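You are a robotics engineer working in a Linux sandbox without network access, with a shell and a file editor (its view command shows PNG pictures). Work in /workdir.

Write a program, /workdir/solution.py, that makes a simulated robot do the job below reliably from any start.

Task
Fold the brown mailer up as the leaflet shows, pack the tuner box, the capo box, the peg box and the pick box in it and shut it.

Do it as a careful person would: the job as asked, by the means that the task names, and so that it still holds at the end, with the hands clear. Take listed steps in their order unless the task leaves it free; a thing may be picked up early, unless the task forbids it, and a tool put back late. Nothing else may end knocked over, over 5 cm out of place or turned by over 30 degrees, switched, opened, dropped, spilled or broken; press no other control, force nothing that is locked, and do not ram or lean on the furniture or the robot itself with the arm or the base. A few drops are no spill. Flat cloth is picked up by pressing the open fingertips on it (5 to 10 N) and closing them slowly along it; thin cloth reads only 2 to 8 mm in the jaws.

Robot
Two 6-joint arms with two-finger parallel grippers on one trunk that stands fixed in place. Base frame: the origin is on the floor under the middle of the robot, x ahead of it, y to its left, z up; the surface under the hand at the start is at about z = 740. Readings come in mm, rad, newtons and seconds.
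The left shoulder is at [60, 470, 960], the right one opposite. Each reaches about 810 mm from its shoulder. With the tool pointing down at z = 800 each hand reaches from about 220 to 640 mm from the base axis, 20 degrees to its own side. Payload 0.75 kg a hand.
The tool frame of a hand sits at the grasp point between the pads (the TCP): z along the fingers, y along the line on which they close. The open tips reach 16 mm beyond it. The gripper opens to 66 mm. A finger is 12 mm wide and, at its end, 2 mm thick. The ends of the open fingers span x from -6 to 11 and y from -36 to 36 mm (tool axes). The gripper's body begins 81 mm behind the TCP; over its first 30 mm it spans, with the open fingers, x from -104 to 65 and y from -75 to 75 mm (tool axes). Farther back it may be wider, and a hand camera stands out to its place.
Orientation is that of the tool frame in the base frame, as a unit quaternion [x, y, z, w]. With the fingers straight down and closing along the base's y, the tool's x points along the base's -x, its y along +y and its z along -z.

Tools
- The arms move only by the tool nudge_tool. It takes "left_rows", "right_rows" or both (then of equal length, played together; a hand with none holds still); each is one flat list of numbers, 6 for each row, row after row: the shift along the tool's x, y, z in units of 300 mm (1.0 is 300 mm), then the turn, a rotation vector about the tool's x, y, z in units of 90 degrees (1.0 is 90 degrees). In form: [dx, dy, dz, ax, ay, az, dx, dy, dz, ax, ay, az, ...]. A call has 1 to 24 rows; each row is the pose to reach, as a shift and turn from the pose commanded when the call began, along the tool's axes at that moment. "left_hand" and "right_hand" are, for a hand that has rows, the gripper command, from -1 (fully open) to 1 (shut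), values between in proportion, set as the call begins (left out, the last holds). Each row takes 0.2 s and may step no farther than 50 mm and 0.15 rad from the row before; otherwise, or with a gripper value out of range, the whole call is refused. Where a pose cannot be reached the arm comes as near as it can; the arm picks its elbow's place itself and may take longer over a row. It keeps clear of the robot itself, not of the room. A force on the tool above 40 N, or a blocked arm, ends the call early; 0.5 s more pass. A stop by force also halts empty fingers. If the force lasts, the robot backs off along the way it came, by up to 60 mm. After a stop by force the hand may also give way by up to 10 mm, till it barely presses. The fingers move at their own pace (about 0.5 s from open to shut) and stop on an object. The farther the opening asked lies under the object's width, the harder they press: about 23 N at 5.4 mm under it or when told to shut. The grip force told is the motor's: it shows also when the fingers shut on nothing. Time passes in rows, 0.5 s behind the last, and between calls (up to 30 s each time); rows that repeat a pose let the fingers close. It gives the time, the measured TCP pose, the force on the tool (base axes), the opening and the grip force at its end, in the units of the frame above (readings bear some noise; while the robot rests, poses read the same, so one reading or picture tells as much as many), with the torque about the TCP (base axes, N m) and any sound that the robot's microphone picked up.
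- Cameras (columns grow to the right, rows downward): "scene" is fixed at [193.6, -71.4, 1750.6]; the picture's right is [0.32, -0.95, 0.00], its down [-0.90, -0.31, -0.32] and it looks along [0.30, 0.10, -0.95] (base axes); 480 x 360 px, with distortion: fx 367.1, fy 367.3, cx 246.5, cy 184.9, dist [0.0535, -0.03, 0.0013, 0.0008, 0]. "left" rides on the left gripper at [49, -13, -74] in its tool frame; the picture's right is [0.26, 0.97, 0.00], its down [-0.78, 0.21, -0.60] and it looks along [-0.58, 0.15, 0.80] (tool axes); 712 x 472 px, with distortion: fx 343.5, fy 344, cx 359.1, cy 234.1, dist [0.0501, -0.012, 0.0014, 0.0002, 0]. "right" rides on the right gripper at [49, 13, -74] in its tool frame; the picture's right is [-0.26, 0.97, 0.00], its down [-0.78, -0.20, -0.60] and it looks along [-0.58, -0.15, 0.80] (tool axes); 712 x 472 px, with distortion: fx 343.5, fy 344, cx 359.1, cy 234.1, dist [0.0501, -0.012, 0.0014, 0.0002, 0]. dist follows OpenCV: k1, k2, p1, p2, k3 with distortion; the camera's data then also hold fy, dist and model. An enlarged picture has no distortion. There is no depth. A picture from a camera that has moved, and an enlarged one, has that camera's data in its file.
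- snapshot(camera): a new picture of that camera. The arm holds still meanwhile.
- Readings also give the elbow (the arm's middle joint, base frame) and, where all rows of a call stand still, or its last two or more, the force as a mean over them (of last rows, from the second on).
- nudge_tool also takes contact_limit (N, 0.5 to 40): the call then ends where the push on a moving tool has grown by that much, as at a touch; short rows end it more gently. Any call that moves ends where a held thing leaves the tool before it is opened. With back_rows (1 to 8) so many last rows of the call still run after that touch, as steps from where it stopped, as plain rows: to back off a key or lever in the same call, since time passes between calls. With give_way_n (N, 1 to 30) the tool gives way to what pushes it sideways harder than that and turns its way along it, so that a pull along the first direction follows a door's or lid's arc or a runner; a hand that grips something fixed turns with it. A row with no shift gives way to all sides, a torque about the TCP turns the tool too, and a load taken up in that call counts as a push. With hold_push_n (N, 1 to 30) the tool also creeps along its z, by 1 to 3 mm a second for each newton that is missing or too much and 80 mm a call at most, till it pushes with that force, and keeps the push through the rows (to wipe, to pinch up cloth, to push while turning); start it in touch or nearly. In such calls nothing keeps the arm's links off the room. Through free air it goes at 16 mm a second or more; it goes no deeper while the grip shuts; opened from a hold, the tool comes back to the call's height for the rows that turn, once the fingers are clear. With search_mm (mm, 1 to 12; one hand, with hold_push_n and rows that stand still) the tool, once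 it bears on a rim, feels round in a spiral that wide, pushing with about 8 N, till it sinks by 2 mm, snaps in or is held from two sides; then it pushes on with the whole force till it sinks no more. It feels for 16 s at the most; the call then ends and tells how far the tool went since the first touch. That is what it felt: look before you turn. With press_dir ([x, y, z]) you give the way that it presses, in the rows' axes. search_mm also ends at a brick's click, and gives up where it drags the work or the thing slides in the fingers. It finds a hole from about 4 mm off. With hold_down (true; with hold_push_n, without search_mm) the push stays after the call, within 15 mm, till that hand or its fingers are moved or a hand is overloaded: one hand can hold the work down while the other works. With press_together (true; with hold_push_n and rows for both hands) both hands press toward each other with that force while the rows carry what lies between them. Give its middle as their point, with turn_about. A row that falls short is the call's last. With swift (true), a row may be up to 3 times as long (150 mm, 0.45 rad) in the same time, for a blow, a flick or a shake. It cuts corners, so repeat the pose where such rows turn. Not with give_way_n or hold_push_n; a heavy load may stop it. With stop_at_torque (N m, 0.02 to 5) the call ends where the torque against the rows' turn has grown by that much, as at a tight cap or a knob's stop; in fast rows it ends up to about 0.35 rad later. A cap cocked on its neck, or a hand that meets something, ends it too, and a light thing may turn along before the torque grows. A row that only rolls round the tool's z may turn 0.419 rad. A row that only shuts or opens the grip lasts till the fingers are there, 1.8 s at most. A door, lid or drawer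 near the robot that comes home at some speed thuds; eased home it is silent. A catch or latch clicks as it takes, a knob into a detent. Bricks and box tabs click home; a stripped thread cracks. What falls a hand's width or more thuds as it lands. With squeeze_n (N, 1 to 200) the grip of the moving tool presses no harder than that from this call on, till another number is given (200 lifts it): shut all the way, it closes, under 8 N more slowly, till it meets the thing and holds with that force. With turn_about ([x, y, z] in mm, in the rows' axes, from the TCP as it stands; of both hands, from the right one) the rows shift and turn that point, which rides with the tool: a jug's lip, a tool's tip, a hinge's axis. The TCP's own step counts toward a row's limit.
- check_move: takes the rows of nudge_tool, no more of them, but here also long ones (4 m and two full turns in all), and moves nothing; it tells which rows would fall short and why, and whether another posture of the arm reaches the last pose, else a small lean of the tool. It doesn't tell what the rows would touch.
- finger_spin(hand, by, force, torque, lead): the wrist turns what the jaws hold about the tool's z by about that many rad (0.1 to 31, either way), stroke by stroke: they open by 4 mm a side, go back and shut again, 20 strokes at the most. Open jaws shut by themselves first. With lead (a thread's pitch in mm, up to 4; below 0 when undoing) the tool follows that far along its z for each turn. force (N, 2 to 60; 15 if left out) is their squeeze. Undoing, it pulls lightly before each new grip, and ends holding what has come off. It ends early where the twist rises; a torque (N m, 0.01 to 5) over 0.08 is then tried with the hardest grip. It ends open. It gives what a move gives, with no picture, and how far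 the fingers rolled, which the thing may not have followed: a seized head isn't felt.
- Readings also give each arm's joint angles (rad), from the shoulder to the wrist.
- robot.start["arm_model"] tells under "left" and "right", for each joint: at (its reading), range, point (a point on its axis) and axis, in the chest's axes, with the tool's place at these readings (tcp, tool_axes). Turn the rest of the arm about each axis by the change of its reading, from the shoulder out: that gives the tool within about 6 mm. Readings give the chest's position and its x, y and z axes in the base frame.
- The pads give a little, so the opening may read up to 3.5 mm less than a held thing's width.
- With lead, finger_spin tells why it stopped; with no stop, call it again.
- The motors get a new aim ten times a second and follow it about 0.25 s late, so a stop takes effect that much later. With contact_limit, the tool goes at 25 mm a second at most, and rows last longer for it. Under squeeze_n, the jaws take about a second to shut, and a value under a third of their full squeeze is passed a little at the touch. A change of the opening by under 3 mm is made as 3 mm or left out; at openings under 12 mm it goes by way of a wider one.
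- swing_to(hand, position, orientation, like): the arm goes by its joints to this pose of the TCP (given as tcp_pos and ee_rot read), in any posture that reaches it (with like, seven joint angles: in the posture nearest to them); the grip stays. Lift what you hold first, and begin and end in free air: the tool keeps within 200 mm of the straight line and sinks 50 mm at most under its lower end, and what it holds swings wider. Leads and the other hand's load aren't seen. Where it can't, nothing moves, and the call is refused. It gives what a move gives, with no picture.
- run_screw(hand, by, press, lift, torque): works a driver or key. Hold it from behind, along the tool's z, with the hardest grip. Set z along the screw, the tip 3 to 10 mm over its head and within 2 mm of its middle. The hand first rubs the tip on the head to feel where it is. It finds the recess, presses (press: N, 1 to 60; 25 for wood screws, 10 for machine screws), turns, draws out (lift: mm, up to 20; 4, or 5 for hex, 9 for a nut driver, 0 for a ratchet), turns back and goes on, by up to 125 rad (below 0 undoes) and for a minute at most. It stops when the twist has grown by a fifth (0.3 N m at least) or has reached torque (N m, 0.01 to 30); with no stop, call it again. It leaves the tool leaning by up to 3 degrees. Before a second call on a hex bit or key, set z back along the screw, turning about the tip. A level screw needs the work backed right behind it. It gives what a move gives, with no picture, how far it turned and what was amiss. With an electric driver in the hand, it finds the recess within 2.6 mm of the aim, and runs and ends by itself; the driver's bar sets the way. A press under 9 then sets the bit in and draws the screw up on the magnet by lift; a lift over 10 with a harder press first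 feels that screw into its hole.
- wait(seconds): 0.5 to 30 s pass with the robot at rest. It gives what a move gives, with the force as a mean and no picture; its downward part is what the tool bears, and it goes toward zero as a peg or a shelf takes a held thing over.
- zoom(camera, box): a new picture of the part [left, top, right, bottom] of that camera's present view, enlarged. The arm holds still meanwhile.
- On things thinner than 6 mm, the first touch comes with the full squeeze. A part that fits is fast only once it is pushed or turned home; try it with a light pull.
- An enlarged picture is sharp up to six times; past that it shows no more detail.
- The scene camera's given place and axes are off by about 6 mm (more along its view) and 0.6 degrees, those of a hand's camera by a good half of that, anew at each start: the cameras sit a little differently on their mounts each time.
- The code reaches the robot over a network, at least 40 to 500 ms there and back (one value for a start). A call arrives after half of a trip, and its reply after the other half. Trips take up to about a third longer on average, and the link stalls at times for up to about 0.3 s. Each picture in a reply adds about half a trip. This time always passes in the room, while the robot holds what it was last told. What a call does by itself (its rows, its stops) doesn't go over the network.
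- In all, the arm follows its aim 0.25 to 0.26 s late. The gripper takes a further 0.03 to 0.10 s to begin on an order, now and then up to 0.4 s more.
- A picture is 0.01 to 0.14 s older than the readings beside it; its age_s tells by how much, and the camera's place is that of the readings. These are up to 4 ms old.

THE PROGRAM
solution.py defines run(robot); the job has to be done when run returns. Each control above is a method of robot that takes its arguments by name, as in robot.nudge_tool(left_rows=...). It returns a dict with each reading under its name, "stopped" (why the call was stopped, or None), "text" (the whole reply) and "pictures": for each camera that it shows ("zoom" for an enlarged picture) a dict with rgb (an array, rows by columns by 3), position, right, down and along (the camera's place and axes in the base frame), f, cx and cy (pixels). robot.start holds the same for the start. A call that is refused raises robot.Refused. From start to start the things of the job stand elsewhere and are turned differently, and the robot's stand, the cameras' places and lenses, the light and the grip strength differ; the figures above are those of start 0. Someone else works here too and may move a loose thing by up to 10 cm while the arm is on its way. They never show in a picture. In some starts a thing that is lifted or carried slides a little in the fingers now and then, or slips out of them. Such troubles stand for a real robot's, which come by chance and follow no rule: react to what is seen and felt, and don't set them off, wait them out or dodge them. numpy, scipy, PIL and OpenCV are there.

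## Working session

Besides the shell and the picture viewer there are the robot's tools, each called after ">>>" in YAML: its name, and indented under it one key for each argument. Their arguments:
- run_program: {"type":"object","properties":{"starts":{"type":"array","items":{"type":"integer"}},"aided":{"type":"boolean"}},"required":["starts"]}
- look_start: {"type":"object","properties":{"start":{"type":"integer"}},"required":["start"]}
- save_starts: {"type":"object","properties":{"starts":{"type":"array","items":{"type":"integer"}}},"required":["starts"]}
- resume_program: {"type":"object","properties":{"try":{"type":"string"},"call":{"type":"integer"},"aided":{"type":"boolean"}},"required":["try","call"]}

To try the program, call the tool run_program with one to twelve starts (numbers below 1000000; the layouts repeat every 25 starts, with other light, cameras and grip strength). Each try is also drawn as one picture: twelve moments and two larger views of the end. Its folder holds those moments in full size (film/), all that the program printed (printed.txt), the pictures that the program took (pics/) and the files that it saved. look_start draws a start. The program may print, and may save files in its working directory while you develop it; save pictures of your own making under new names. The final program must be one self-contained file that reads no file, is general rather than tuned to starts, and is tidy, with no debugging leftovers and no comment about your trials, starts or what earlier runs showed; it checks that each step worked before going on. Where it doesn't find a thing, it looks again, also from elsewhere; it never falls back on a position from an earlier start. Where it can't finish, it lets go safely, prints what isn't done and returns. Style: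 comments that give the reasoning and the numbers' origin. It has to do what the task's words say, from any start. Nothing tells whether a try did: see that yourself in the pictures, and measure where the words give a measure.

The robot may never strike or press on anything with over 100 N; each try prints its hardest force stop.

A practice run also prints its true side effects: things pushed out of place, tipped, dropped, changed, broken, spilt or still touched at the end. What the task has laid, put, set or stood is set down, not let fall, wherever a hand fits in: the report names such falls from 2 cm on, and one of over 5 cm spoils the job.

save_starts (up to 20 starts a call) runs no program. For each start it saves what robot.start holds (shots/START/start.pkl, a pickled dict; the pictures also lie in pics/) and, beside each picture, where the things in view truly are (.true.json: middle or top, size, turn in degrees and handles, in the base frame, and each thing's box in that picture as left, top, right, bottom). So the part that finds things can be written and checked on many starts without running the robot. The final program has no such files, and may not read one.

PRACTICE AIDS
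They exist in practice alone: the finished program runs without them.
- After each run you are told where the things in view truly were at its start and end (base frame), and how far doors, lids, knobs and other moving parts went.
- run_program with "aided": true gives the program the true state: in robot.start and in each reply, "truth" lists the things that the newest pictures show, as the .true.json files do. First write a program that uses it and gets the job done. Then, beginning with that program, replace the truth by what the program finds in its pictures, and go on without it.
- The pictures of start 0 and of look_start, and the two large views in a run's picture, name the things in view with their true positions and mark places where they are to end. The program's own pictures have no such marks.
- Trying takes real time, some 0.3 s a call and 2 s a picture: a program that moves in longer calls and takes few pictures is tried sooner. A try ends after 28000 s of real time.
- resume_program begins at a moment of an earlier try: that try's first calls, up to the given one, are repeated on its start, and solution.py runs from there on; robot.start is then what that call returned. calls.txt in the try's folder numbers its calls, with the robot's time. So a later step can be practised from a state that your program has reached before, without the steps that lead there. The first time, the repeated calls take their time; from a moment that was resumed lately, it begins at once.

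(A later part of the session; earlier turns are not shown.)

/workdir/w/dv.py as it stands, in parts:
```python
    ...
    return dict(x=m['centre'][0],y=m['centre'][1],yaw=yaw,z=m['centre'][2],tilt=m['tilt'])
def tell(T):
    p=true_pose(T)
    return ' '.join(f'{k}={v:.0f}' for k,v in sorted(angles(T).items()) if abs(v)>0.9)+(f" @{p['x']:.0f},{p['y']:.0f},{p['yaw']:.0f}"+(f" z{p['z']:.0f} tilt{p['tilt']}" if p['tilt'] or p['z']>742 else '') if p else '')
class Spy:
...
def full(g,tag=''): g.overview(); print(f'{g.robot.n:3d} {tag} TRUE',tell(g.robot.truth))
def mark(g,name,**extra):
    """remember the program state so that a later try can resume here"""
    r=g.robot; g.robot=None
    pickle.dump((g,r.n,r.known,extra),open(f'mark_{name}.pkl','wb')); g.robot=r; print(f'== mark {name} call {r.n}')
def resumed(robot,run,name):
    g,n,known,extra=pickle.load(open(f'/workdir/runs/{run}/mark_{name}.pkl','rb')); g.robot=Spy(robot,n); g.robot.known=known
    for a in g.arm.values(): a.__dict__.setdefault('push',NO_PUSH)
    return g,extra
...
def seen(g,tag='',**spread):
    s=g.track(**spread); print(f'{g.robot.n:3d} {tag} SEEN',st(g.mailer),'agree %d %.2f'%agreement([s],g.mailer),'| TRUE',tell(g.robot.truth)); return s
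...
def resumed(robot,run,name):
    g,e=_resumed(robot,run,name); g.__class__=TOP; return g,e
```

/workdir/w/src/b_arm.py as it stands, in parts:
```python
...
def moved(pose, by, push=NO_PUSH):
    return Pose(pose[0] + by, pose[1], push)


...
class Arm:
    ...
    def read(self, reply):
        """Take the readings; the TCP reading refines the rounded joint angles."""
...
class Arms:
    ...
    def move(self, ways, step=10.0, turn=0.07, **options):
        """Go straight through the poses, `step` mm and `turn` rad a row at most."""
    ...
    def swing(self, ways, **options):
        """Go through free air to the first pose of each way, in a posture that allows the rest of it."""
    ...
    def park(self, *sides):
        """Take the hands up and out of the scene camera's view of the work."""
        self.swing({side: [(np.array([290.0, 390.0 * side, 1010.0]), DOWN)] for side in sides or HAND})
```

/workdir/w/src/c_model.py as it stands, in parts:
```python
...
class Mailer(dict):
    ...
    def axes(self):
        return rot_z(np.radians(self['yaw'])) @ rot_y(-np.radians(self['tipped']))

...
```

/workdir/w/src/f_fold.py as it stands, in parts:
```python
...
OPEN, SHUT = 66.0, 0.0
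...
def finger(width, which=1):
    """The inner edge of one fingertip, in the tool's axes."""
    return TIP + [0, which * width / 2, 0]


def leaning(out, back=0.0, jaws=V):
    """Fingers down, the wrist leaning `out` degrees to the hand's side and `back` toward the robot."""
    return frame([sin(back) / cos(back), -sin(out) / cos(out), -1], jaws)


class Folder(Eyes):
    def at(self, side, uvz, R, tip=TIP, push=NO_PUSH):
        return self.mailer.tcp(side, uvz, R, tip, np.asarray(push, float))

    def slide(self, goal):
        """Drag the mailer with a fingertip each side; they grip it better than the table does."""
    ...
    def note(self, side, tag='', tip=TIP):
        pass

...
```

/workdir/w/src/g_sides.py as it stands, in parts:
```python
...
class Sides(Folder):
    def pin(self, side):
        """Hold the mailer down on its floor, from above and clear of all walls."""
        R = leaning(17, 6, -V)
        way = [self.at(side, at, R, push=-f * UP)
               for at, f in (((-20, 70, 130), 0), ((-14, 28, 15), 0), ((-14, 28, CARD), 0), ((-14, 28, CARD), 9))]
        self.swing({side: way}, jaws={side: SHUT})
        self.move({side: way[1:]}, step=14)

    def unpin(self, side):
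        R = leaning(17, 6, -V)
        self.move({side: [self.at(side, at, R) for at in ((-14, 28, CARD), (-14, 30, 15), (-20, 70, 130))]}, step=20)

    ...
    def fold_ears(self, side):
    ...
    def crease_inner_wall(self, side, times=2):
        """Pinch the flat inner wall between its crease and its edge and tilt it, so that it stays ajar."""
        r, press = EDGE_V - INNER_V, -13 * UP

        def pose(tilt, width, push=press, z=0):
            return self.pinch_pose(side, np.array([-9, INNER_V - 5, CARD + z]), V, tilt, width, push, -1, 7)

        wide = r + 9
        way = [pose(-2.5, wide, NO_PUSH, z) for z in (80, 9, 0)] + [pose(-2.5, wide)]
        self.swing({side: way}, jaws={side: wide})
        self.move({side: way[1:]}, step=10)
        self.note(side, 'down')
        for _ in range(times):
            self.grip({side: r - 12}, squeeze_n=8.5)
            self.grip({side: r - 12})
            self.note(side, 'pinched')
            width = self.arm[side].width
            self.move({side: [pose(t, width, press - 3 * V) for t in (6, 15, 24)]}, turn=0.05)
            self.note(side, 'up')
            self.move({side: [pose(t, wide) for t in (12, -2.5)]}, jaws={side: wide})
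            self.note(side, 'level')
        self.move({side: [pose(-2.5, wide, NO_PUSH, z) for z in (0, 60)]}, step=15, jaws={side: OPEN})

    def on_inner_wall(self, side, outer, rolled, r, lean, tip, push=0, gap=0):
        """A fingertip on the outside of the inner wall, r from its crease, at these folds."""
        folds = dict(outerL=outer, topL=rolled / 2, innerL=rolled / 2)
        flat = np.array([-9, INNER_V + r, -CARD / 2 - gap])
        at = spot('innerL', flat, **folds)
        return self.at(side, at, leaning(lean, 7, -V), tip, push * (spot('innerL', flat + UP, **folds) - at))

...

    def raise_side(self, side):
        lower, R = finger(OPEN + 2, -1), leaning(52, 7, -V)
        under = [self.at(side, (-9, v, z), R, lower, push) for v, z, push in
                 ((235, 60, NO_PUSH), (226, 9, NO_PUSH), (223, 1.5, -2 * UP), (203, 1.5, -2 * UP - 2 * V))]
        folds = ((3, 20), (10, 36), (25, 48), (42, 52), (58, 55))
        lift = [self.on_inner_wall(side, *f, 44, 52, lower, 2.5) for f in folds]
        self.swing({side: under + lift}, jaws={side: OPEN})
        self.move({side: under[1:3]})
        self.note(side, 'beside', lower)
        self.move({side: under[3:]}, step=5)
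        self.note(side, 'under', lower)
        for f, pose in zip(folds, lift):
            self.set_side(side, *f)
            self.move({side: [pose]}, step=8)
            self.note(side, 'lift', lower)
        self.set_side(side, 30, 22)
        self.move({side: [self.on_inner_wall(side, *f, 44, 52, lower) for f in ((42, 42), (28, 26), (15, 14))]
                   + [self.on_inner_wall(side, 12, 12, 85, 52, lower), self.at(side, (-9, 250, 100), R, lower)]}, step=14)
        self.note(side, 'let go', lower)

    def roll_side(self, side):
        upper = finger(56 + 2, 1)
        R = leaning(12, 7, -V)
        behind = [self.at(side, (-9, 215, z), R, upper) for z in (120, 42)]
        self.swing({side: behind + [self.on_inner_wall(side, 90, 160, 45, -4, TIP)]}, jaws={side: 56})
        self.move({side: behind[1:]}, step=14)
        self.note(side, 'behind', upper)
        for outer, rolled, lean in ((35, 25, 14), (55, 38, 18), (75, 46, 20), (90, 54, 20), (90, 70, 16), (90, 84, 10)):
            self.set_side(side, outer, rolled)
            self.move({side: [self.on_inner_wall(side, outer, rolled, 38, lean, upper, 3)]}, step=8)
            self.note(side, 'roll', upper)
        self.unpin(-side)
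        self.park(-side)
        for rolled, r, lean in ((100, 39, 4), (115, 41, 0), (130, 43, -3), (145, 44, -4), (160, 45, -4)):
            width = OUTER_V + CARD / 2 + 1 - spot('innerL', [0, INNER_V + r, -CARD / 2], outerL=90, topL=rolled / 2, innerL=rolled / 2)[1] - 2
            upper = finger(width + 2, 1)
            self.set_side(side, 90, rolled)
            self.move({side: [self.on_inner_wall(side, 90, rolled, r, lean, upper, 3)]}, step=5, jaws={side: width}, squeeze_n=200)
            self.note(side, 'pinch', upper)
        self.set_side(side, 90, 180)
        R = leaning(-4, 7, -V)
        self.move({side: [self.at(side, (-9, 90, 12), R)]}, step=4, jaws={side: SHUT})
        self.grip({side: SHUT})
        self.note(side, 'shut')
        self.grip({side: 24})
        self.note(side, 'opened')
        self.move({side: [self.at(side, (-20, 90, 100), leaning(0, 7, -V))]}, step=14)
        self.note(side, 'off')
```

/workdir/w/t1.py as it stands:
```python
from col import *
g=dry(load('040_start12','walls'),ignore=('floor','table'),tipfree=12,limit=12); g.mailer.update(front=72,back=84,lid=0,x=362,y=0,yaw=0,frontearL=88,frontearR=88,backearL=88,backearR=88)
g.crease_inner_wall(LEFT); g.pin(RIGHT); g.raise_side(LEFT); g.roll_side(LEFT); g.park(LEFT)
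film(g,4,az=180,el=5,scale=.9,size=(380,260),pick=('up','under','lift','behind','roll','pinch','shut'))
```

View /workdir/w/a.png

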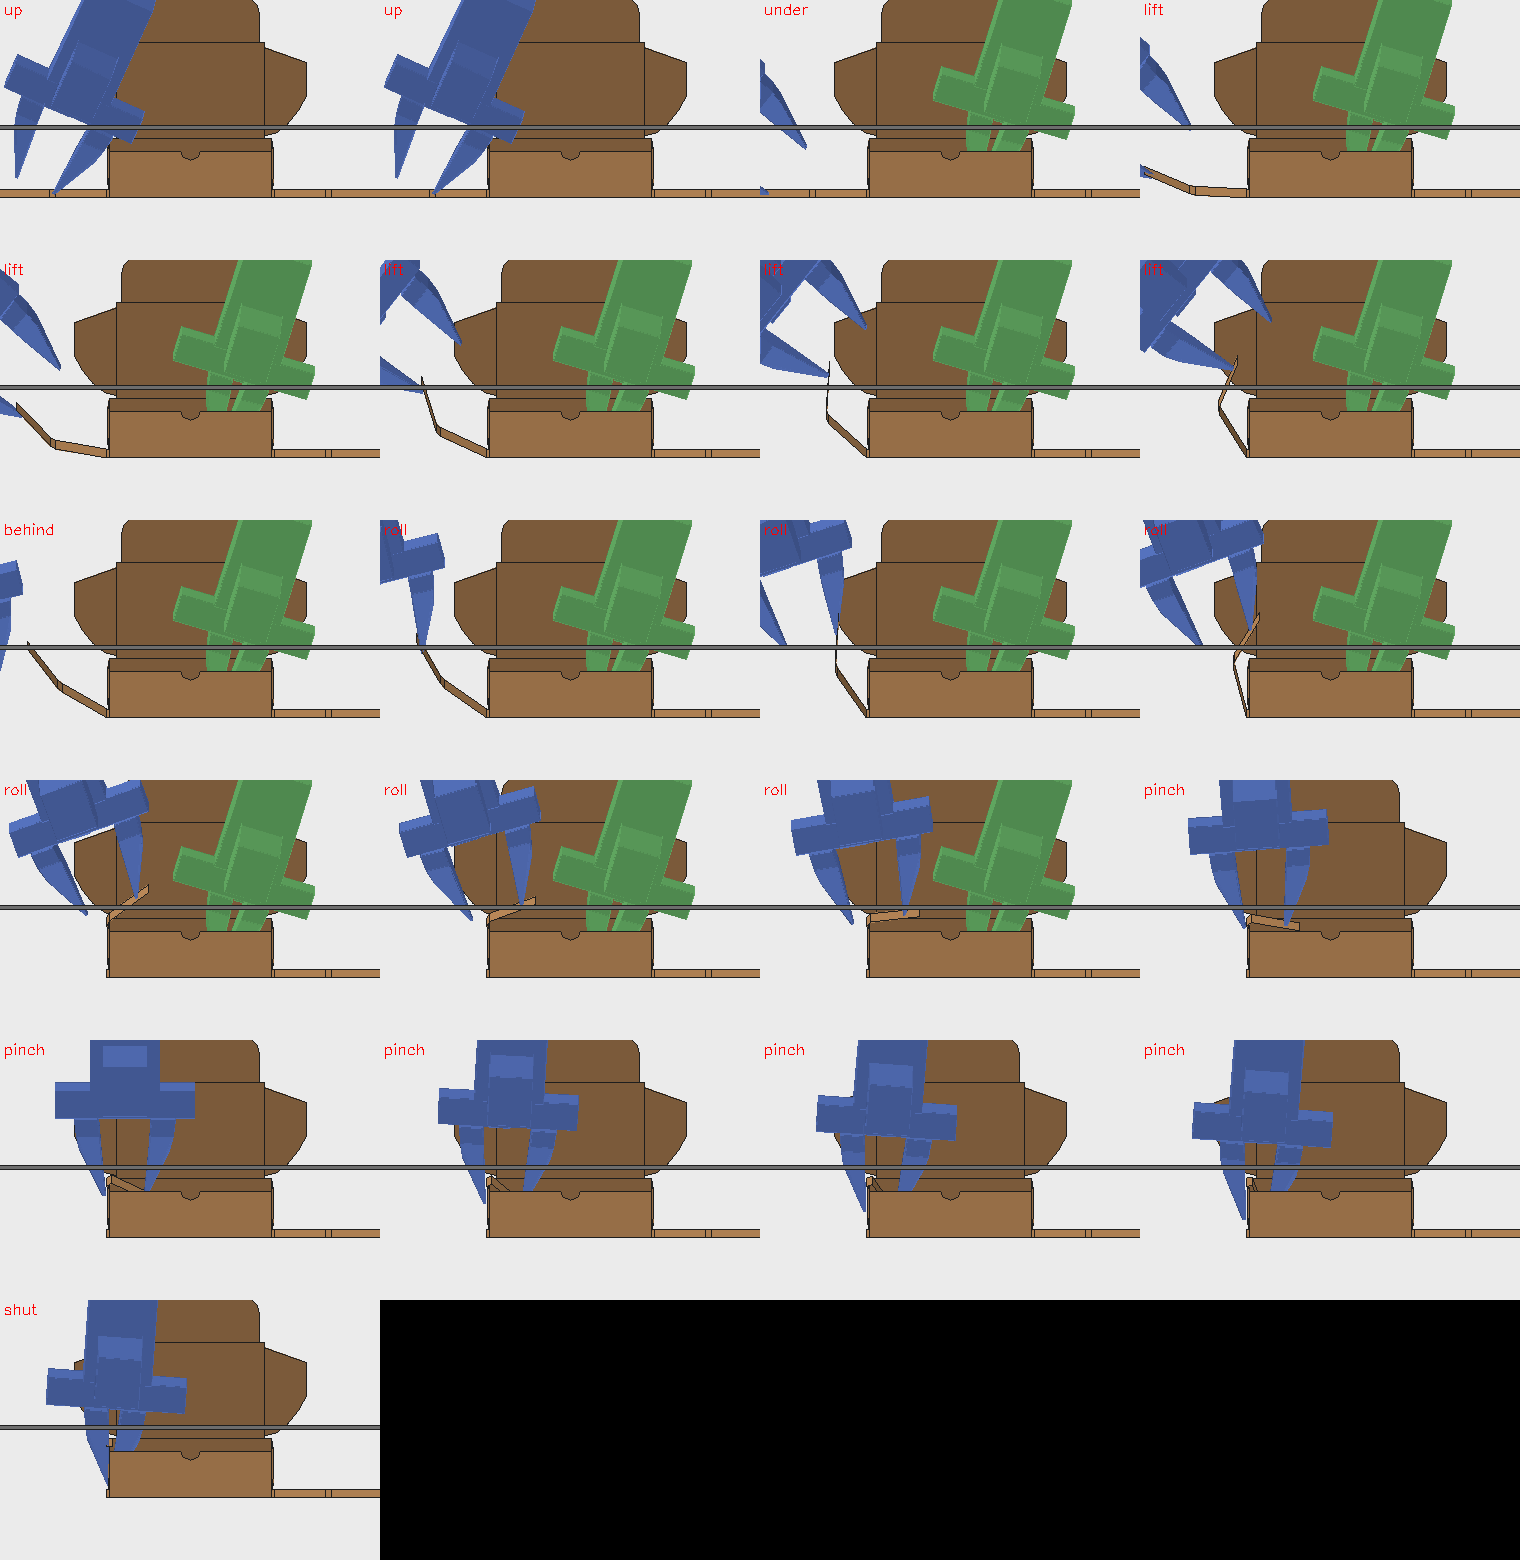

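```bash
cd /workdir/w; python - <<'E'
def sub(p,pairs):
    s=open(p).read()
    for a,b in pairs:
        assert a in s,(p,a); s=s.replace(a,b)
    open(p,'w').write(s)
sub('src/g_sides.py',[("for rolled, r, lean in ((100, 39, 4), (115, 41, 0), (130, 43, -3), (145, 44, -4), (160, 45, -4)):","for rolled, r, lean, gap in ((102, 39, 6, 11), (115, 41, 2, 5), (130, 43, -2, 2), (145, 44, -3, 2), (160, 45, -3, 2)):"),
("width = OUTER_V + CARD / 2 + 1 -","width = OUTER_V + CARD / 2 + gap -")])
E
cat > ../solution.py <<'E'
import sys
sys.path.insert(0,'/workdir/w')
from col import *
def run(robot):
    g,_=resumed(robot,'040_start12','walls'); g.mailer.update(front=73,back=80,lid=0)
    g.slide(dict(x=362,y=0,yaw=0)); g.park(); seen(g,x=10,y=10,yaw=5,front=5,back=5); g.mailer.update(front=73,back=80,lid=0)
    g.pin(RIGHT); g.fold_ears(LEFT); g.park(LEFT); g.unpin(RIGHT); g.park(RIGHT)
    g.mailer.update(front=69,back=73)
    g.pin(LEFT); g.fold_ears(RIGHT); g.park(RIGHT); g.unpin(LEFT); g.park(LEFT)
    seen(g,frontearL=15,backearL=15,frontearR=15,backearR=15,front=5,back=5); full(g); mark(g,'ears')
    g.crease_inner_wall(LEFT); full(g); mark(g,'creased')
    g.pin(RIGHT); g.raise_side(LEFT); g.roll_side(LEFT); g.park(); seen(g); full(g); mark(g,'left')
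E
```

```text
(no output)
```

>>> resume_program:
  try: "runs/040_start12"
  call: 116
  aided: true

```text
start 12: the program ran to its end; ended at 659 s after 98 calls; force stops 1, the hardest at 40 N; side effects: none; picture: runs/042_start12/film.png
truly, at the start (base frame, mm): brown mailer middle [364.0, 46.0, 741.0], turned -64.0 degrees; tuner box middle [396.0, 298.0, 750.0], turned -52.0 degrees; brown mailer inside top [368.0, 48.0, 743.0], turned -64.0 degrees; capo box middle [679.0, 251.0, 749.0], turned -105.0 degrees; peg box middle [641.0, -289.0, 750.0], turned -62.0 degrees; pick box middle [402.0, -353.0, 749.0], turned -76.0 degrees; brown mailer right front ear middle [339.0, -92.0, 741.0], turned to -0.0 degrees (shut 90.0, open 0.0); brown mailer right inner wall middle [444.0, -120.0, 741.0], turned to 0.0 degrees (shut 90.0, open 0.0); brown mailer right wall top middle [431.0, -92.0, 741.0], turned to 0.0 degrees (shut 90.0, open 0.0); brown mailer right outer wall middle [417.0, -64.0, 741.0], turned to -0.0 degrees (shut 90.0, open 0.0); brown mailer right back ear middle [488.0, -21.0, 741.0], turned to 0.0 degrees (shut 90.0, open 0.0); brown mailer left outer wall middle [311.0, 156.0, 741.0], turned to -0.0 degrees (shut 90.0, open 0.0); brown mailer left wall top middle [297.0, 185.0, 741.0], turned to 0.0 degrees (shut 90.0, open 0.0); brown mailer front wall middle [289.0, 10.0, 741.0], turned to 0.0 degrees (shut 90.0, open 0.0); brown mailer left back ear middle [389.0, 185.0, 741.0], turned to 0.0 degrees (shut 90.0, open 0.0); brown mailer left front ear middle [240.0, 114.0, 741.0], turned to -0.0 degrees (shut 90.0, open 0.0)
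truly, at the end (base frame, mm): brown mailer middle [369.0, 0.0, 741.0], turned -89.0 degrees; tuner box middle [396.0, 298.0, 750.0], turned -52.0 degrees; brown mailer inside top [373.0, 0.0, 743.0], turned -89.0 degrees; capo box middle [679.0, 251.0, 749.0], turned -105.0 degrees; peg box middle [641.0, -289.0, 750.0], turned -62.0 degrees; pick box middle [402.0, -353.0, 749.0], turned -76.0 degrees; brown mailer left inner wall middle [366.0, 185.0, 745.0], turned to 5.4 degrees (shut 90.0, open 0.0); brown mailer right inner wall middle [372.0, -185.0, 742.0], turned to -0.1 degrees (shut 90.0, open 0.0); brown mailer left wall top middle [366.0, 154.0, 742.0], turned to 0.2 degrees (shut 90.0, open 0.0); brown mailer left lid wing middle [463.0, 104.0, 846.0], turned to 0.3 degrees (shut 90.0, open 0.0); brown mailer right wall top middle [371.0, -154.0, 742.0], turned to 0.4 degrees (shut 90.0, open 0.0); brown mailer left front ear middle [324.0, 94.0, 775.0], turned to 77.9 degrees (shut 90.0, open 0.0); brown mailer right lid wing middle [466.0, -101.0, 846.0], turned to -0.2 degrees (shut 90.0, open 0.0); brown mailer right front ear middle [328.0, -95.0, 775.0], turned to 78.8 degrees (shut 90.0, open 0.0); brown mailer left outer wall middle [367.0, 122.0, 742.0], turned to 0.2 degrees (shut 90.0, open 0.0); brown mailer left back ear middle [411.0, 97.0, 775.0], turned to 74.0 degrees (shut 90.0, open 0.0)
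truly, parts that move: brown mailer right front ear turns from 90 (shut) to 0 (open) degrees: -0 at the start, -0 to 150.6 on the way, 78.8 at the end; brown mailer right inner wall turns from 90 (shut) to 0 (open) degrees: 0 at the start, -0.1 to 0 on the way, -0.1 at the end; brown mailer right wall top turns from 90 (shut) to 0 (open) degrees: 0 at the start, 0 to 0.4 on the way, 0.4 at the end; brown mailer right outer wall turns from 90 (shut) to 0 (open) degrees: -0 at the start, -0 to 0.8 on the way, -0 at the end; brown mailer right back ear turns from 90 (shut) to 0 (open) degrees: 0 at the start, -8.4 to 146.5 on the way, 76 at the end; brown mailer left outer wall turns from 90 (shut) to 0 (open) degrees: -0 at the start, -0.3 to 0.2 on the way, 0.2 at the end; brown mailer left wall top turns from 90 (shut) to 0 (open) degrees: 0 at the start, 0 to 7.3 on the way, 0.2 at the end; brown mailer front wall turns from 90 (shut) to 0 (open) degrees: 0 at the start, 0 to 83.5 on the way, 69 at the end
8] F [ 0. -1. -2.] w 55.0 sq 0.1 back=68 backearL=74 backearR=76 front=66 frontearL=78 frontearR=79 innerL=5 @373,-4,2
193 roll l tip [-13.3 120.4  94.6] lag [ 4.3  7.  -2. ] F [ 2. -2. -1.] w 55.0 sq 0.0 back=68 backearL=74 backearR=76 front=66 frontearL=78 frontearR=79 innerL=5 @373,-4,2
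194 roll l tip [-12.9  84.   96.5] lag [3.9 4.9 0.1] F [-0.  0. -1.] w 55.0 sq 0.1 back=68 backearL=74 backearR=76 front=66 frontearL=78 frontearR=79 innerL=5 @373,-4,2
195 roll l tip [-14.9  57.9  85.3] lag [5.9 2.5 2.7] F [-1.  2.  1.] w 55.0 sq 0.1 back=68 backearL=74 backearR=76 front=66 frontearL=78 frontearR=79 @373,-4,2
196 roll l tip [-12.3  54.6  74. ] lag [ 3.3 -0.3  4.4] F [-0.  1. -1.] w 55.0 sq 0.1 back=68 backearL=74 backearR=76 front=66 frontearL=78 frontearR=79 @373,-4,2
197 roll l tip [-12.3  53.4  63.7] lag [ 3.3 -2.2  5.2] F [-2.  4. -0.] w 55.0 sq 0.1 back=68 backearL=74 backearR=76 front=66 frontearL=78 frontearR=79 innerL=5 @373,-4,2
202 pinch l tip [-10.2  54.7  50.5] lag [ 1.2 -5.   5.6] F [-1.  0.  0.] w 55.0 sq 0.1 back=68 backearL=74 front=66 frontearL=78 frontearR=79 innerL=5 @374,-4,2
203 pinch l tip [-8.5 56.4 41.1] lag [-0.5 -6.5  5.1] F [ 1. -3.  0.] w 48.0 sq 0.0 back=68 backearL=74 front=66 frontearL=78 frontearR=79 innerL=5 @374,-4,2
204 pinch l tip [-7.5 63.  30.6] lag [-1.5 -9.6  4.3] F [-4.  7.  0.] w 41.0 sq 0.0 back=68 backearL=74 front=66 frontearL=78 frontearR=79 innerL=5 @374,-4,2
205 pinch l tip [-6.1 70.3 22. ] lag [-2.9 -9.8  3.4] F [-1.  3. -0.] w 34.0 sq 0.0 back=68 backearL=74 front=66 frontearL=78 frontearR=79 innerL=5 @374,-4,2
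206 pinch l tip [-5.5 80.4 14.9] lag [ -3.5 -10.4   3.1] F [-1.  2. -0.] w 25.1 sq 0.0 back=68 backearL=74 front=66 frontearL=78 frontearR=79 innerL=5 @374,-4,2
208 shut l tip [-6.7 90.3 14.3] lag [-2.3 -0.3 -2.3] F [ 0. -1.  2.] w 2.0 sq 20.5 back=69 backearL=74 front=69 frontearL=90 frontearR=79 innerL=5 @369,0,1
209 opened l tip [-7.9 89.4 14.5] lag [-1.1  0.6 -2.5] F [ 0.  0. -1.] w 23.9 sq 0.0 back=69 backearL=74 front=69 frontearL=79 frontearR=79 innerL=5 @369,0,1
210 off l tip [-20.3  89.7  97. ] lag [0.3 0.3 3. ] F [ 3. -5. -2.] w 23.9 sq 0.0 back=69 backearL=74 front=69 frontearL=78 innerL=5 @369,0,1
213  SEEN x=364.3 y=5.0 yaw=1.8 front=65 back=67 frontearL=81 backearL=72 frontearR=97 backearR=94 outerL=90 topL=90 innerL=90 agree 314 0.80 | TRUE backearL=74 frontearL=78 frontearR=79 innerL=5 @369,0,1
214  TRUE backearL=74 frontearL=78 frontearR=79 innerL=5 @369,0,1
== mark left call 214
```

```bash
cd /workdir; cut -c1-210 runs/042_start12/printed.txt | sed 's/backear/bE/g; s/frontear/fE/g' | head -56
```

```text
122  SEEN x=361.6 y=2.8 yaw=0.0 front=75 back=83 agree 389 0.75 | TRUE  @365,-2,-1
127 at ear l tip [-90.6 128.7  18.1] lag [ 1.9 -0.7  1.4] F [-1.  3. -0.] w 0.0 sq 16.2 back=83 bER=-8 front=76 @365,-2,-1
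128 ear l tip [-43.8 123.4  32.4] lag [-1.2 -0.4  0.6] F [-1.  3. -2.] w 0.0 sq 16.8 back=83 bEL=-8 bER=-8 front=84 fEL=33 @365,-2,-1
129 ear l tip [-30.2  92.4  38.4] lag [3.3 0.5 0.1] F [-1.  2. -2.] w 0.0 sq 15.9 back=83 bEL=-8 bER=-8 front=77 fEL=92 @365,-2,-1
130 ear l tip [-45.8  60.3  32.7] lag [ 5.3 -0.1  1.6] F [ 0.  2. -1.] w 0.0 sq 16.6 back=83 bEL=-8 bER=-8 front=68 fEL=148 @365,-2,-1
131 off l tip [-29.9 163.5  84.1] lag [-1.  -0.1  0.5] F [ 5. -2. -1.] w 0.0 sq 15.9 back=83 bER=-8 front=68 fEL=78 @365,-2,-1
132 at ear l tip [ 85.2 128.3  26.9] lag [ 1.6 -0.3 -0.4] F [-5.  2.  2.] w 0.0 sq 15.9 back=83 bEL=-8 bER=-8 front=68 @365,-2,-1
133 ear l tip [ 39.  121.8  33.3] lag [2.7 1.2 1.1] F [ 5. -1. -3.] w 0.0 sq 16.2 back=94 bEL=32 front=68 fEL=78 @365,-2,-1
134 ear l tip [22.7 90.7 37.5] lag [0.5 2.1 0.2] F [ 2. -2. -1.] w 0.0 sq 16.2 back=90 bEL=89 front=68 fEL=78 @365,-2,-1
135 ear l tip [38.1 59.4 36.1] lag [-1.   0.7 -0.9] F [-3.  0.  1.] w 0.0 sq 16.3 back=70 bEL=142 front=68 fEL=78 @365,-2,-1
136 off l tip [ 22.  164.5  80.4] lag [0.4 0.  2.4] F [ 4. -1. -6.] w 0.0 sq 16.0 back=70 bEL=74 front=68 fEL=78 @365,-2,-1
147 at ear r tip [ -91.1 -127.6   16.9] lag [ 1.1 -0.4  0.4] F [-2. -1. -0.] w 0.0 sq 16.6 back=70 bEL=74 front=68 fEL=78 @365,-2,-1
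148 ear r tip [ -46.3 -123.5   31.5] lag [-0.9  0.5  2.1] F [-1. -1. -4.] w 0.0 sq 16.5 back=70 bEL=74 bER=-8 front=83 fEL=78 fER=32 @365,-2,-1
149 ear r tip [-31.5 -91.9  40.3] lag [ 2.  -0.9  0.1] F [ 1. -1. -1.] w 0.0 sq 16.7 back=70 bEL=74 bER=-8 front=76 fEL=78 fER=94 @365,-2,-1
150 ear r tip [-48.  -60.   34.1] lag [ 5.2 -0.2  1.1] F [-1. -1. -1.] w 0.0 sq 16.4 back=70 bEL=74 bER=-8 front=66 fEL=78 fER=151 @365,-2,-1
151 off r tip [ -33.  -164.3   85.9] lag [-0.4  0.9  0.2] F [ 2. -0. -2.] w 0.0 sq 16.4 back=70 bEL=74 front=66 fEL=78 fER=79 @365,-2,-1
152 at ear r tip [  88.7 -128.7   22.4] lag [0.9 0.7 0. ] F [ 0. -0.  1.] w 0.0 sq 16.6 back=70 bEL=74 bER=-8 front=66 fEL=78 @365,-2,-1
153 ear r tip [  44.3 -122.5   34.6] lag [ 1.5 -0.6  1.2] F [ 1. -2. -0.] w 0.0 sq 16.5 back=92 bEL=74 bER=27 front=66 fEL=78 @365,-2,-1
154 ear r tip [ 26.  -91.6  40.2] lag [ 1.8 -1.3  1.1] F [-1. -3. -1.] w 0.0 sq 16.3 back=92 bEL=74 bER=91 front=66 fEL=78 fER=79 @365,-2,-1
155 ear r tip [ 44.2 -61.4  37.3] lag [-2.8  1.2 -0.1] F [ 0. -0. -1.] w 0.0 sq 16.5 back=68 bEL=74 bER=146 front=66 fEL=78 fER=79 @365,-2,-1
156 off r tip [  27.8 -165.3   84.7] lag [-1.   0.7  1. ] F [ 3.  1. -2.] w 0.0 sq 16.4 back=68 bEL=74 bER=76 front=66 fEL=78 @365,-2,-1
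162  SEEN x=361.6 y=2.5 yaw=0.0 front=65 back=67 fEL=81 bEL=72 fER=97 bER=94 agree 361 0.88 | TRUE fEL=78 fER=79 @365,-2,-1
163  TRUE fEL=78 fER=79 @365,-2,-1
== mark ears call 163
166 down l tip [ -9.9 183.7   2.5] lag [ 0.9  0.9 -0.9] F [ 2. -3. 21.] w 63.6 sq 0.1 back=68 bEL=74 front=66 fEL=78 fER=79 @365,-2,-1
168 pinched l tip [ -9.7 186.    2.6] lag [ 0.7 -1.4 -1. ] F [-1.  2. 20.] w 57.7 sq 7.7 back=68 bEL=74 front=66 fEL=78 fER=79 @366,2,0
169 up l tip [ -9.2 179.2  14.9] lag [0.2 0.  0.2] F [-2. 11. 24.] w 56.8 sq 7.7 back=68 bEL=74 front=66 fEL=78 innerL=19 topL=7 @370,-1,1
170 level l tip [-12.1 182.1   2.6] lag [ 3.1  2.5 -1. ] F [ 1. -4. 16.] w 62.6 sq 0.0 back=68 bEL=74 front=66 fEL=78 fER=79 innerL=3 @370,-2,1
172 pinched l tip [-12.1 183.4   2.6] lag [ 3.1  1.2 -1. ] F [-1. -1. 19.] w 59.2 sq 7.6 back=68 bEL=74 front=66 fEL=78 fER=79 innerL=3 @371,1,1
173 up l tip [-11.6 178.4  15.3] lag [2.6 1.5 0.2] F [-1.  7. 22.] w 57.8 sq 8.2 back=68 bEL=74 front=66 fEL=78 fER=79 innerL=23 topL=7 @372,0,1
174 level l tip [-11.6 181.6   2.7] lag [ 2.6  3.  -1.1] F [ 4. -6. 17.] w 62.4 sq 0.0 back=68 bEL=74 front=66 fEL=78 fER=79 innerL=5 @373,-3,2
176  TRUE back=68 bEL=74 front=66 fEL=78 innerL=5 @373,-4,2
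== mark creased call 176
181 beside l tip [-12.1 225.4   1.9] lag [ 3.1 -2.4 -0.4] F [-5.  7. 13.] w 64.7 sq 0.0 back=68 bER=76 front=66 fEL=78 fER=79 innerL=5 @373,-4,2
  !! call 182 STOP stopped in row 4 (left hand): the force on the tool passed its limit at 40 N (the readings are from after the stop); the commanded pose is now the measured one
182 under l tip [ -9.8 223.8   2.2] lag [ 0.  0. -0.] F [-0.  1.  2.] w 65.7 sq 0.1 back=68 bER=76 front=66 fEL=78 fER=79 innerL=5 @373,-4,2
183 lift l tip [ -9.3 193.7  24.5] lag [ 0.3  4.1 -2.7] F [-1.  0. -1.] w 65.9 sq 0.1 back=68 bEL=74 bER=76 front=66 fEL=78 fER=79 innerL=5 @373,-4,2
184 lift l tip [-12.  182.6  46.1] lag [ 3.   4.4 -1. ] F [-3.  1. -2.] w 65.9 sq 0.2 back=68 bEL=74 bER=76 front=66 fEL=78 fER=79 innerL=5 @373,-4,2
185 lift l tip [-12.  158.4  73.6] lag [ 3.   5.3 -1.3] F [ 0. -0. -1.] w 65.9 sq 0.1 back=68 bEL=74 bER=76 front=66 fEL=78 fER=79 innerL=5 @373,-4,2
186 lift l tip [-14.8 132.2  87.8] lag [5.8 4.4 2.1] F [-0. -0. -3.] w 65.9 sq 0.0 back=68 bEL=74 bER=76 front=66 fEL=78 fER=79 @373,-4,2
187 lift l tip [-15.2 105.8  94.5] lag [6.2 2.5 3.1] F [-2.  1. -1.] w 65.9 sq 0.0 back=68 bEL=74 bER=76 front=66 fEL=78 fER=79 @373,-4,2
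188 let go l tip [-10.2 250.6  97.7] lag [ 1.2 -0.6  2.3] F [ 1. -1. -4.] w 65.9 sq 0.0 back=68 bEL=74 bER=76 front=66 fEL=78 fER=79 innerL=5 @373,-4,2
191 behind l tip [ -9.7 215.4  41.5] lag [ 0.7 -0.4  0.5] F [ 1. -1. -1.] w 55.0 sq 0.1 back=68 bER=76 front=66 fEL=78 fER=79 innerL=5 @373,-4,2
192 roll l tip [-10.2 158.   74. ] lag [ 1.2  6.8 -2.8] F [ 0. -1. -2.] w 55.0 sq 0.1 back=68 bEL=74 bER=76 front=66 fEL=78 fER=79 innerL=5 @373,-4,2
193 roll l tip [-13.3 120.4  94.6] lag [ 4.3  7.  -2. ] F [ 2. -2. -1.] w 55.0 sq 0.0 back=68 bEL=74 bER=76 front=66 fEL=78 fER=79 innerL=5 @373,-4,2
194 roll l tip [-12.9  84.   96.5] lag [3.9 4.9 0.1] F [-0.  0. -1.] w 55.0 sq 0.1 back=68 bEL=74 bER=76 front=66 fEL=78 fER=79 innerL=5 @373,-4,2
195 roll l tip [-14.9  57.9  85.3] lag [5.9 2.5 2.7] F [-1.  2.  1.] w 55.0 sq 0.1 back=68 bEL=74 bER=76 front=66 fEL=78 fER=79 @373,-4,2
196 roll l tip [-12.3  54.6  74. ] lag [ 3.3 -0.3  4.4] F [-0.  1. -1.] w 55.0 sq 0.1 back=68 bEL=74 bER=76 front=66 fEL=78 fER=79 @373,-4,2
197 roll l tip [-12.3  53.4  63.7] lag [ 3.3 -2.2  5.2] F [-2.  4. -0.] w 55.0 sq 0.1 back=68 bEL=74 bER=76 front=66 fEL=78 fER=79 innerL=5 @373,-4,2
202 pinch l tip [-10.2  54.7  50.5] lag [ 1.2 -5.   5.6] F [-1.  0.  0.] w 55.0 sq 0.1 back=68 bEL=74 front=66 fEL=78 fER=79 innerL=5 @374,-4,2
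203 pinch l tip [-8.5 56.4 41.1] lag [-0.5 -6.5  5.1] F [ 1. -3.  0.] w 48.0 sq 0.0 back=68 bEL=74 front=66 fEL=78 fER=79 innerL=5 @374,-4,2
204 pinch l tip [-7.5 63.  30.6] lag [-1.5 -9.6  4.3] F [-4.  7.  0.] w 41.0 sq 0.0 back=68 bEL=74 front=66 fEL=78 fER=79 innerL=5 @374,-4,2
205 pinch l tip [-6.1 70.3 22. ] lag [-2.9 -9.8  3.4] F [-1.  3. -0.] w 34.0 sq 0.0 back=68 bEL=74 front=66 fEL=78 fER=79 innerL=5 @374,-4,2
206 pinch l tip [-5.5 80.4 14.9] lag [ -3.5 -10.4   3.1] F [-1.  2. -0.] w 25.1 sq 0.0 back=68 bEL=74 front=66 fEL=78 fER=79 innerL=5 @374,-4,2
208 shut l tip [-6.7 90.3 14.3] lag [-2.3 -0.3 -2.3] F [ 0. -1.  2.] w 2.0 sq 20.5 back=69 bEL=74 front=69 fEL=90 fER=79 innerL=5 @369,0,1
209 opened l tip [-7.9 89.4 14.5] lag [-1.1  0.6 -2.5] F [ 0.  0. -1.] w 23.9 sq 0.0 back=69 bEL=74 front=69 fEL=79 fER=79 innerL=5 @369,0,1
```

```bash
cd /workdir/w
python - <<'E'
def sub(p,pairs):
    s=open(p).read()
    for a,b in pairs:
        assert a in s,(p,a); s=s.replace(a,b)
    open(p,'w').write(s)
p='src/g_sides.py'; s=open(p).read()
old=s[s.index("    def raise_side("):s.index("        for f, pose in zip(folds, lift):")]
new='''    def raise_side(self, side):
        lean = 48
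        lower, R = finger(OPEN + 2, -1), leaning(lean, 7, -V)
        plant = [self.at(side, (-3, EDGE_V + v, z), R, lower, -f * UP) for v, z, f in ((20, 60, 0), (7, 9, 0), (7, 1.5, 0), (7, 1.5, 2))]
        self.swing({side: plant + [self.on_inner_wall(side, 58, 55, 44, lean, lower)]}, jaws={side: OPEN})
        self.move({side: plant[1:]})
        self.note(side, 'planted', lower)
        over, pinned = self.mailer.axes() @ V * side, self.arm[-side].aim()
        self.move({-side: [moved(pinned, by * over, pinned.push + f * over) for by, f in ((0, 5), (14, 5), (13, 0))]}, step=4)
        self.note(-side, 'dragged')
        self.mailer['x'] += 12 * over[0]
        self.mailer['y'] += 12 * over[1]
        folds = ((3, 20), (10, 36), (25, 48), (42, 52), (58, 55))
        lift = [self.on_inner_wall(side, *f, 46, lean, lower, 2.5) for f in folds]
        self.move({side: [moved(plant[-1], 3 * UP, 2 * UP - over)]})
        self.note(side, 'under', lower)
'''
s=s.replace(old,new).replace('44, 52, lower','44, lean, lower').replace('85, 52, lower','85, lean, lower').replace('-9,','-3,').replace('(6, 15, 24)','(8, 18, 28)')
open(p,'w').write(s)
E
cat > ../solution.py <<'E'
import sys
sys.path.insert(0,'/workdir/w')
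from col import *
def run(robot):
    g,_=resumed(robot,'042_start12','ears')
    g.pin(RIGHT); g.crease_inner_wall(LEFT); full(g); mark(g,'creased')
    g.raise_side(LEFT); g.roll_side(LEFT); g.park(); seen(g); full(g); mark(g,'left')
E
sed -i "s/SH={/SH={/; s/return ' '.join(f'{k}={v:.0f}' for k,v in sorted(angles(T).items()) if abs(v)>0.9)/return ' '.join(f'{short(k)}={v:.0f}' for k,v in sorted(angles(T).items()) if abs(v)>0.9 and (not ONLY or k in ONLY))/" dv.py; sed -i "s/^def tell(T):/ONLY=[]\ndef short(k): return k.replace('backear','bE').replace('frontear','fE').replace('inner','in').replace('outer','out')\ndef tell(T):/" dv.py; python t1.py | tail -28 | head -12
```

```text
raise_side:102 n=6 Rf+/frontearR:9@0 Rbar/frontearR:11@4   
raise_side:108 n=1 Rf+/frontearR:10@0   
raise_side:112 n=3 Lf-/innerL:8@0 Rf+/frontearR:10@0   
raise_side:112 n=4 Rf+/frontearR:10@0 Lf-/innerL:10@2   
raise_side:112 n=5 Rf+/frontearR:10@0   
raise_side:112 n=5 Rf+/frontearR:10@0   
raise_side:112 n=4 Rf+/frontearR:10@0   
raise_side:115 n=16 Lf-/innerL:-2@4 Rf+/frontearR:10@0   
roll_side:123 n=17 Rf+/frontearR:10@0  q4=0.04 
roll_side:124 n=6 Rf+/frontearR:10@0   
roll_side:128 n=8 Lf+/innerL:-6@6 Rf+/frontearR:10@0   
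roll_side:128 n=6 Lf+/innerL:-3@5 Rf+/frontearR:10@0   
```

>>> resume_program:
  try: "runs/042_start12"
  call: 163
  aided: true

```text
start 12: the program ran to its end; ended at 654 s after 49 calls; force stops 2, the hardest at 50 N; side effects: none; picture: runs/043_start12/film.png
truly, at the start (base frame, mm): brown mailer middle [364.0, 46.0, 741.0], turned -64.0 degrees; tuner box middle [396.0, 298.0, 750.0], turned -52.0 degrees; brown mailer inside top [368.0, 48.0, 743.0], turned -64.0 degrees; capo box middle [679.0, 251.0, 749.0], turned -105.0 degrees; peg box middle [641.0, -289.0, 750.0], turned -62.0 degrees; pick box middle [402.0, -353.0, 749.0], turned -76.0 degrees; brown mailer right front ear middle [339.0, -92.0, 741.0], turned to -0.0 degrees (shut 90.0, open 0.0); brown mailer right inner wall middle [444.0, -120.0, 741.0], turned to 0.0 degrees (shut 90.0, open 0.0); brown mailer right wall top middle [431.0, -92.0, 741.0], turned to 0.0 degrees (shut 90.0, open 0.0); brown mailer right outer wall middle [417.0, -64.0, 741.0], turned to -0.0 degrees (shut 90.0, open 0.0); brown mailer right back ear middle [488.0, -21.0, 741.0], turned to 0.0 degrees (shut 90.0, open 0.0); brown mailer left outer wall middle [311.0, 156.0, 741.0], turned to -0.0 degrees (shut 90.0, open 0.0); brown mailer left wall top middle [297.0, 185.0, 741.0], turned to 0.0 degrees (shut 90.0, open 0.0); brown mailer front wall middle [289.0, 10.0, 741.0], turned to 0.0 degrees (shut 90.0, open 0.0); brown mailer left back ear middle [389.0, 185.0, 741.0], turned to 0.0 degrees (shut 90.0, open 0.0); brown mailer left front ear middle [240.0, 114.0, 741.0], turned to -0.0 degrees (shut 90.0, open 0.0)
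truly, at the end (base frame, mm): brown mailer middle [301.0, 42.0, 793.0], turned -90.0 degrees; tuner box middle [396.0, 298.0, 750.0], turned -52.0 degrees; capo box middle [679.0, 251.0, 749.0], turned -105.0 degrees; peg box middle [641.0, -289.0, 750.0], turned -62.0 degrees; pick box middle [402.0, -353.0, 749.0], turned -76.0 degrees; brown mailer left front ear middle [317.0, 137.0, 846.0], turned to 78.1 degrees (shut 90.0, open 0.0); brown mailer left inner wall middle [369.0, 147.0, 819.0], turned to 62.4 degrees (shut 90.0, open 0.0); brown mailer left wall top middle [348.0, 167.0, 812.0], turned to 19.6 degrees (shut 90.0, open 0.0); brown mailer left outer wall middle [323.0, 151.0, 802.0], turned to 56.3 degrees (shut 90.0, open 0.0); brown mailer left back ear middle [348.0, 138.0, 765.0], turned to 74.2 degrees (shut 90.0, open 0.0); brown mailer front wall middle [302.0, 42.0, 864.0], turned to 68.8 degrees (shut 90.0, open 0.0); brown mailer left lid wing middle [433.0, 144.0, 742.0], turned to 0.2 degrees (shut 90.0, open 0.0); brown mailer back wall middle [349.0, 42.0, 742.0], turned to 69.1 degrees (shut 90.0, open 0.0); brown mailer lid middle [432.0, 42.0, 742.0], turned to -0.2 degrees (shut 90.0, open 0.0); brown mailer right front ear middle [317.0, -53.0, 846.0], turned to 78.6 degrees (shut 90.0, open 0.0); brown mailer tuck flap middle [511.0, 42.0, 742.0], turned to 0.0 degrees (shut 90.0, open 0.0)
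truly, parts that move: brown mailer right front ear turns from 90 (shut) to 0 (open) degrees: -0 at the start, -0 to 150.6 on the way, 78.6 at the end; brown mailer right inner wall turns from 90 (shut) to 0 (open) degrees: 0 at the start, 0 to 0 on the way, -0 at the end; brown mailer right wall top turns from 90 (shut) to 0 (open) degrees: 0 at the start, 0 to 0.4 on the way, 0.3 at the end; brown mailer right outer wall turns from 90 (shut) to 0 (open) degrees: -0 at the start, -0 to 0.8 on the way, 0.3 at the end; brown mailer right back ear turns from 90 (shut) to 0 (open) degrees: 0 at the start, -8.4 to 146.5 on the way, 75.9 at the end; brown mailer left outer wall turns from 90 (shut) to 0 (open) degrees: -0 at the start, -0.2 to 97.6 on the way, 56.3 at the end; brown mailer left wall top turns from 90 (shut) to 0 (open) degrees: 0 at the start, -1 to 46.6 on the way, 19.6 at the end; brown mailer front wall turns from 90 (shut) to 0 (open) degrees: 0 at the start, 0 to 83.5 on the way, 68.8 at the end
56.0 sq 0.2 back=68 bEL=110 bER=76 front=67 fEL=109 inL=31 outL=98 topL=16 @366,12,-1
196 roll l tip [-7.  54.2 76.1] lag [4.  0.2 2.3] F [-4.  5.  3.] w 56.4 sq 0.4 back=68 bEL=110 bER=76 front=67 fEL=110 inL=33 outL=97 topL=30 @366,12,-1
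197 roll l tip [-6.8 51.5 66.9] lag [ 3.8 -0.3  2.1] F [-0. -1.  2.] w 56.4 sq 0.3 back=68 bEL=111 bER=76 front=67 fEL=111 inL=39 outL=97 topL=40 @366,12,-1
201 pinch l tip [-5.1 51.6 54.7] lag [ 2.1 -1.9  1.4] F [-1. -0.  4.] w 53.3 sq 0.1 back=68 bEL=110 bER=76 front=67 fEL=110 inL=57 outL=96 topL=47 @367,12,-1
202 pinch l tip [-3.  50.4 49.8] lag [ 0.  -0.5 -3.7] F [-2.  1.  9.] w 48.3 sq 0.0 back=69 bEL=111 bER=76 front=67 fEL=110 inL=66 outL=97 topL=42 @368,14,-1
203 pinch l tip [-1.4 51.5 47. ] lag [ -1.6   2.  -12.1] F [-2. -1. 15.] w 41.4 sq 0.8 back=68 bEL=111 bER=76 front=68 fEL=110 inL=75 outL=97 topL=36 @368,16,-1
204 pinch l tip [-1.5 56.5 45.7] lag [ -1.5   4.  -20.3] F [-9.  8. 25.] w 38.4 sq 9.1 back=69 bEL=109 bER=76 front=68 fEL=108 inL=90 outL=97 topL=25 @368,16,-2
  !! call 205 STOP stopped in row 3 (left hand): the force on the tool passed its limit at 50 N (the readings are from after the stop); the commanded pose is now the measured one
205 pinch l tip [-0.9 64.  44.5] lag [ 0. -0.  0.] F [-4.  5.  2.] w 46.3 sq 0.1 back=69 bEL=91 bER=76 front=68 fEL=91 inL=85 outL=89 topL=35 @368,16,-2
  !! call 206 STOP stopped in row 9 (left hand): the force on the tool passed its limit at 44 N (the readings are from after the stop); the commanded pose is now the measured one
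207 shut l tip [ 0.7 74.7 44.7] lag [-0.4  0.1 -0.3] F [-2.  4.  2.] w 27.9 sq 20.9 back=69 bEL=94 bER=76 front=68 fEL=94 inL=108 outL=91 topL=24 @369,7,-2
208 opened l tip [ 0.7 74.3 45. ] lag [-0.4  0.5 -0.7] F [-1.  2.  2.] w 28.1 sq 12.9 back=70 bEL=93 bER=76 front=69 fEL=93 inL=108 outL=91 topL=24 @369,6,-2
209 off l tip [-19.2  90.2  94.7] lag [-0.8 -0.2  5.3] F [ 1.  0. -3.] w 25.1 sq 4.1 back=70 bEL=89 bER=76 front=69 fEL=89 inL=105 outL=89 topL=26 @349,30,-1 z772 tilt12
  !! call 210 STOP stopped in row 5 (left hand): the held thing left the tool; the commanded pose is now the measured one
211  SEEN x=372.8 y=16.7 yaw=0.6 front=65 back=67 frontearL=81 backearL=72 frontearR=97 backearR=94 outerL=90 topL=90 innerL=90 agree 315 0.23 | TRUE back=69 bEL=74 front=69 fEL=78 fER=79 inL=62 outL=56 topL=20 @301,42,0 z793 tilt69
212  TRUE back=69 bEL=74 front=69 fEL=78 fER=79 inL=62 outL=56 topL=20 @301,42,0 z793 tilt69
== mark left call 212
```

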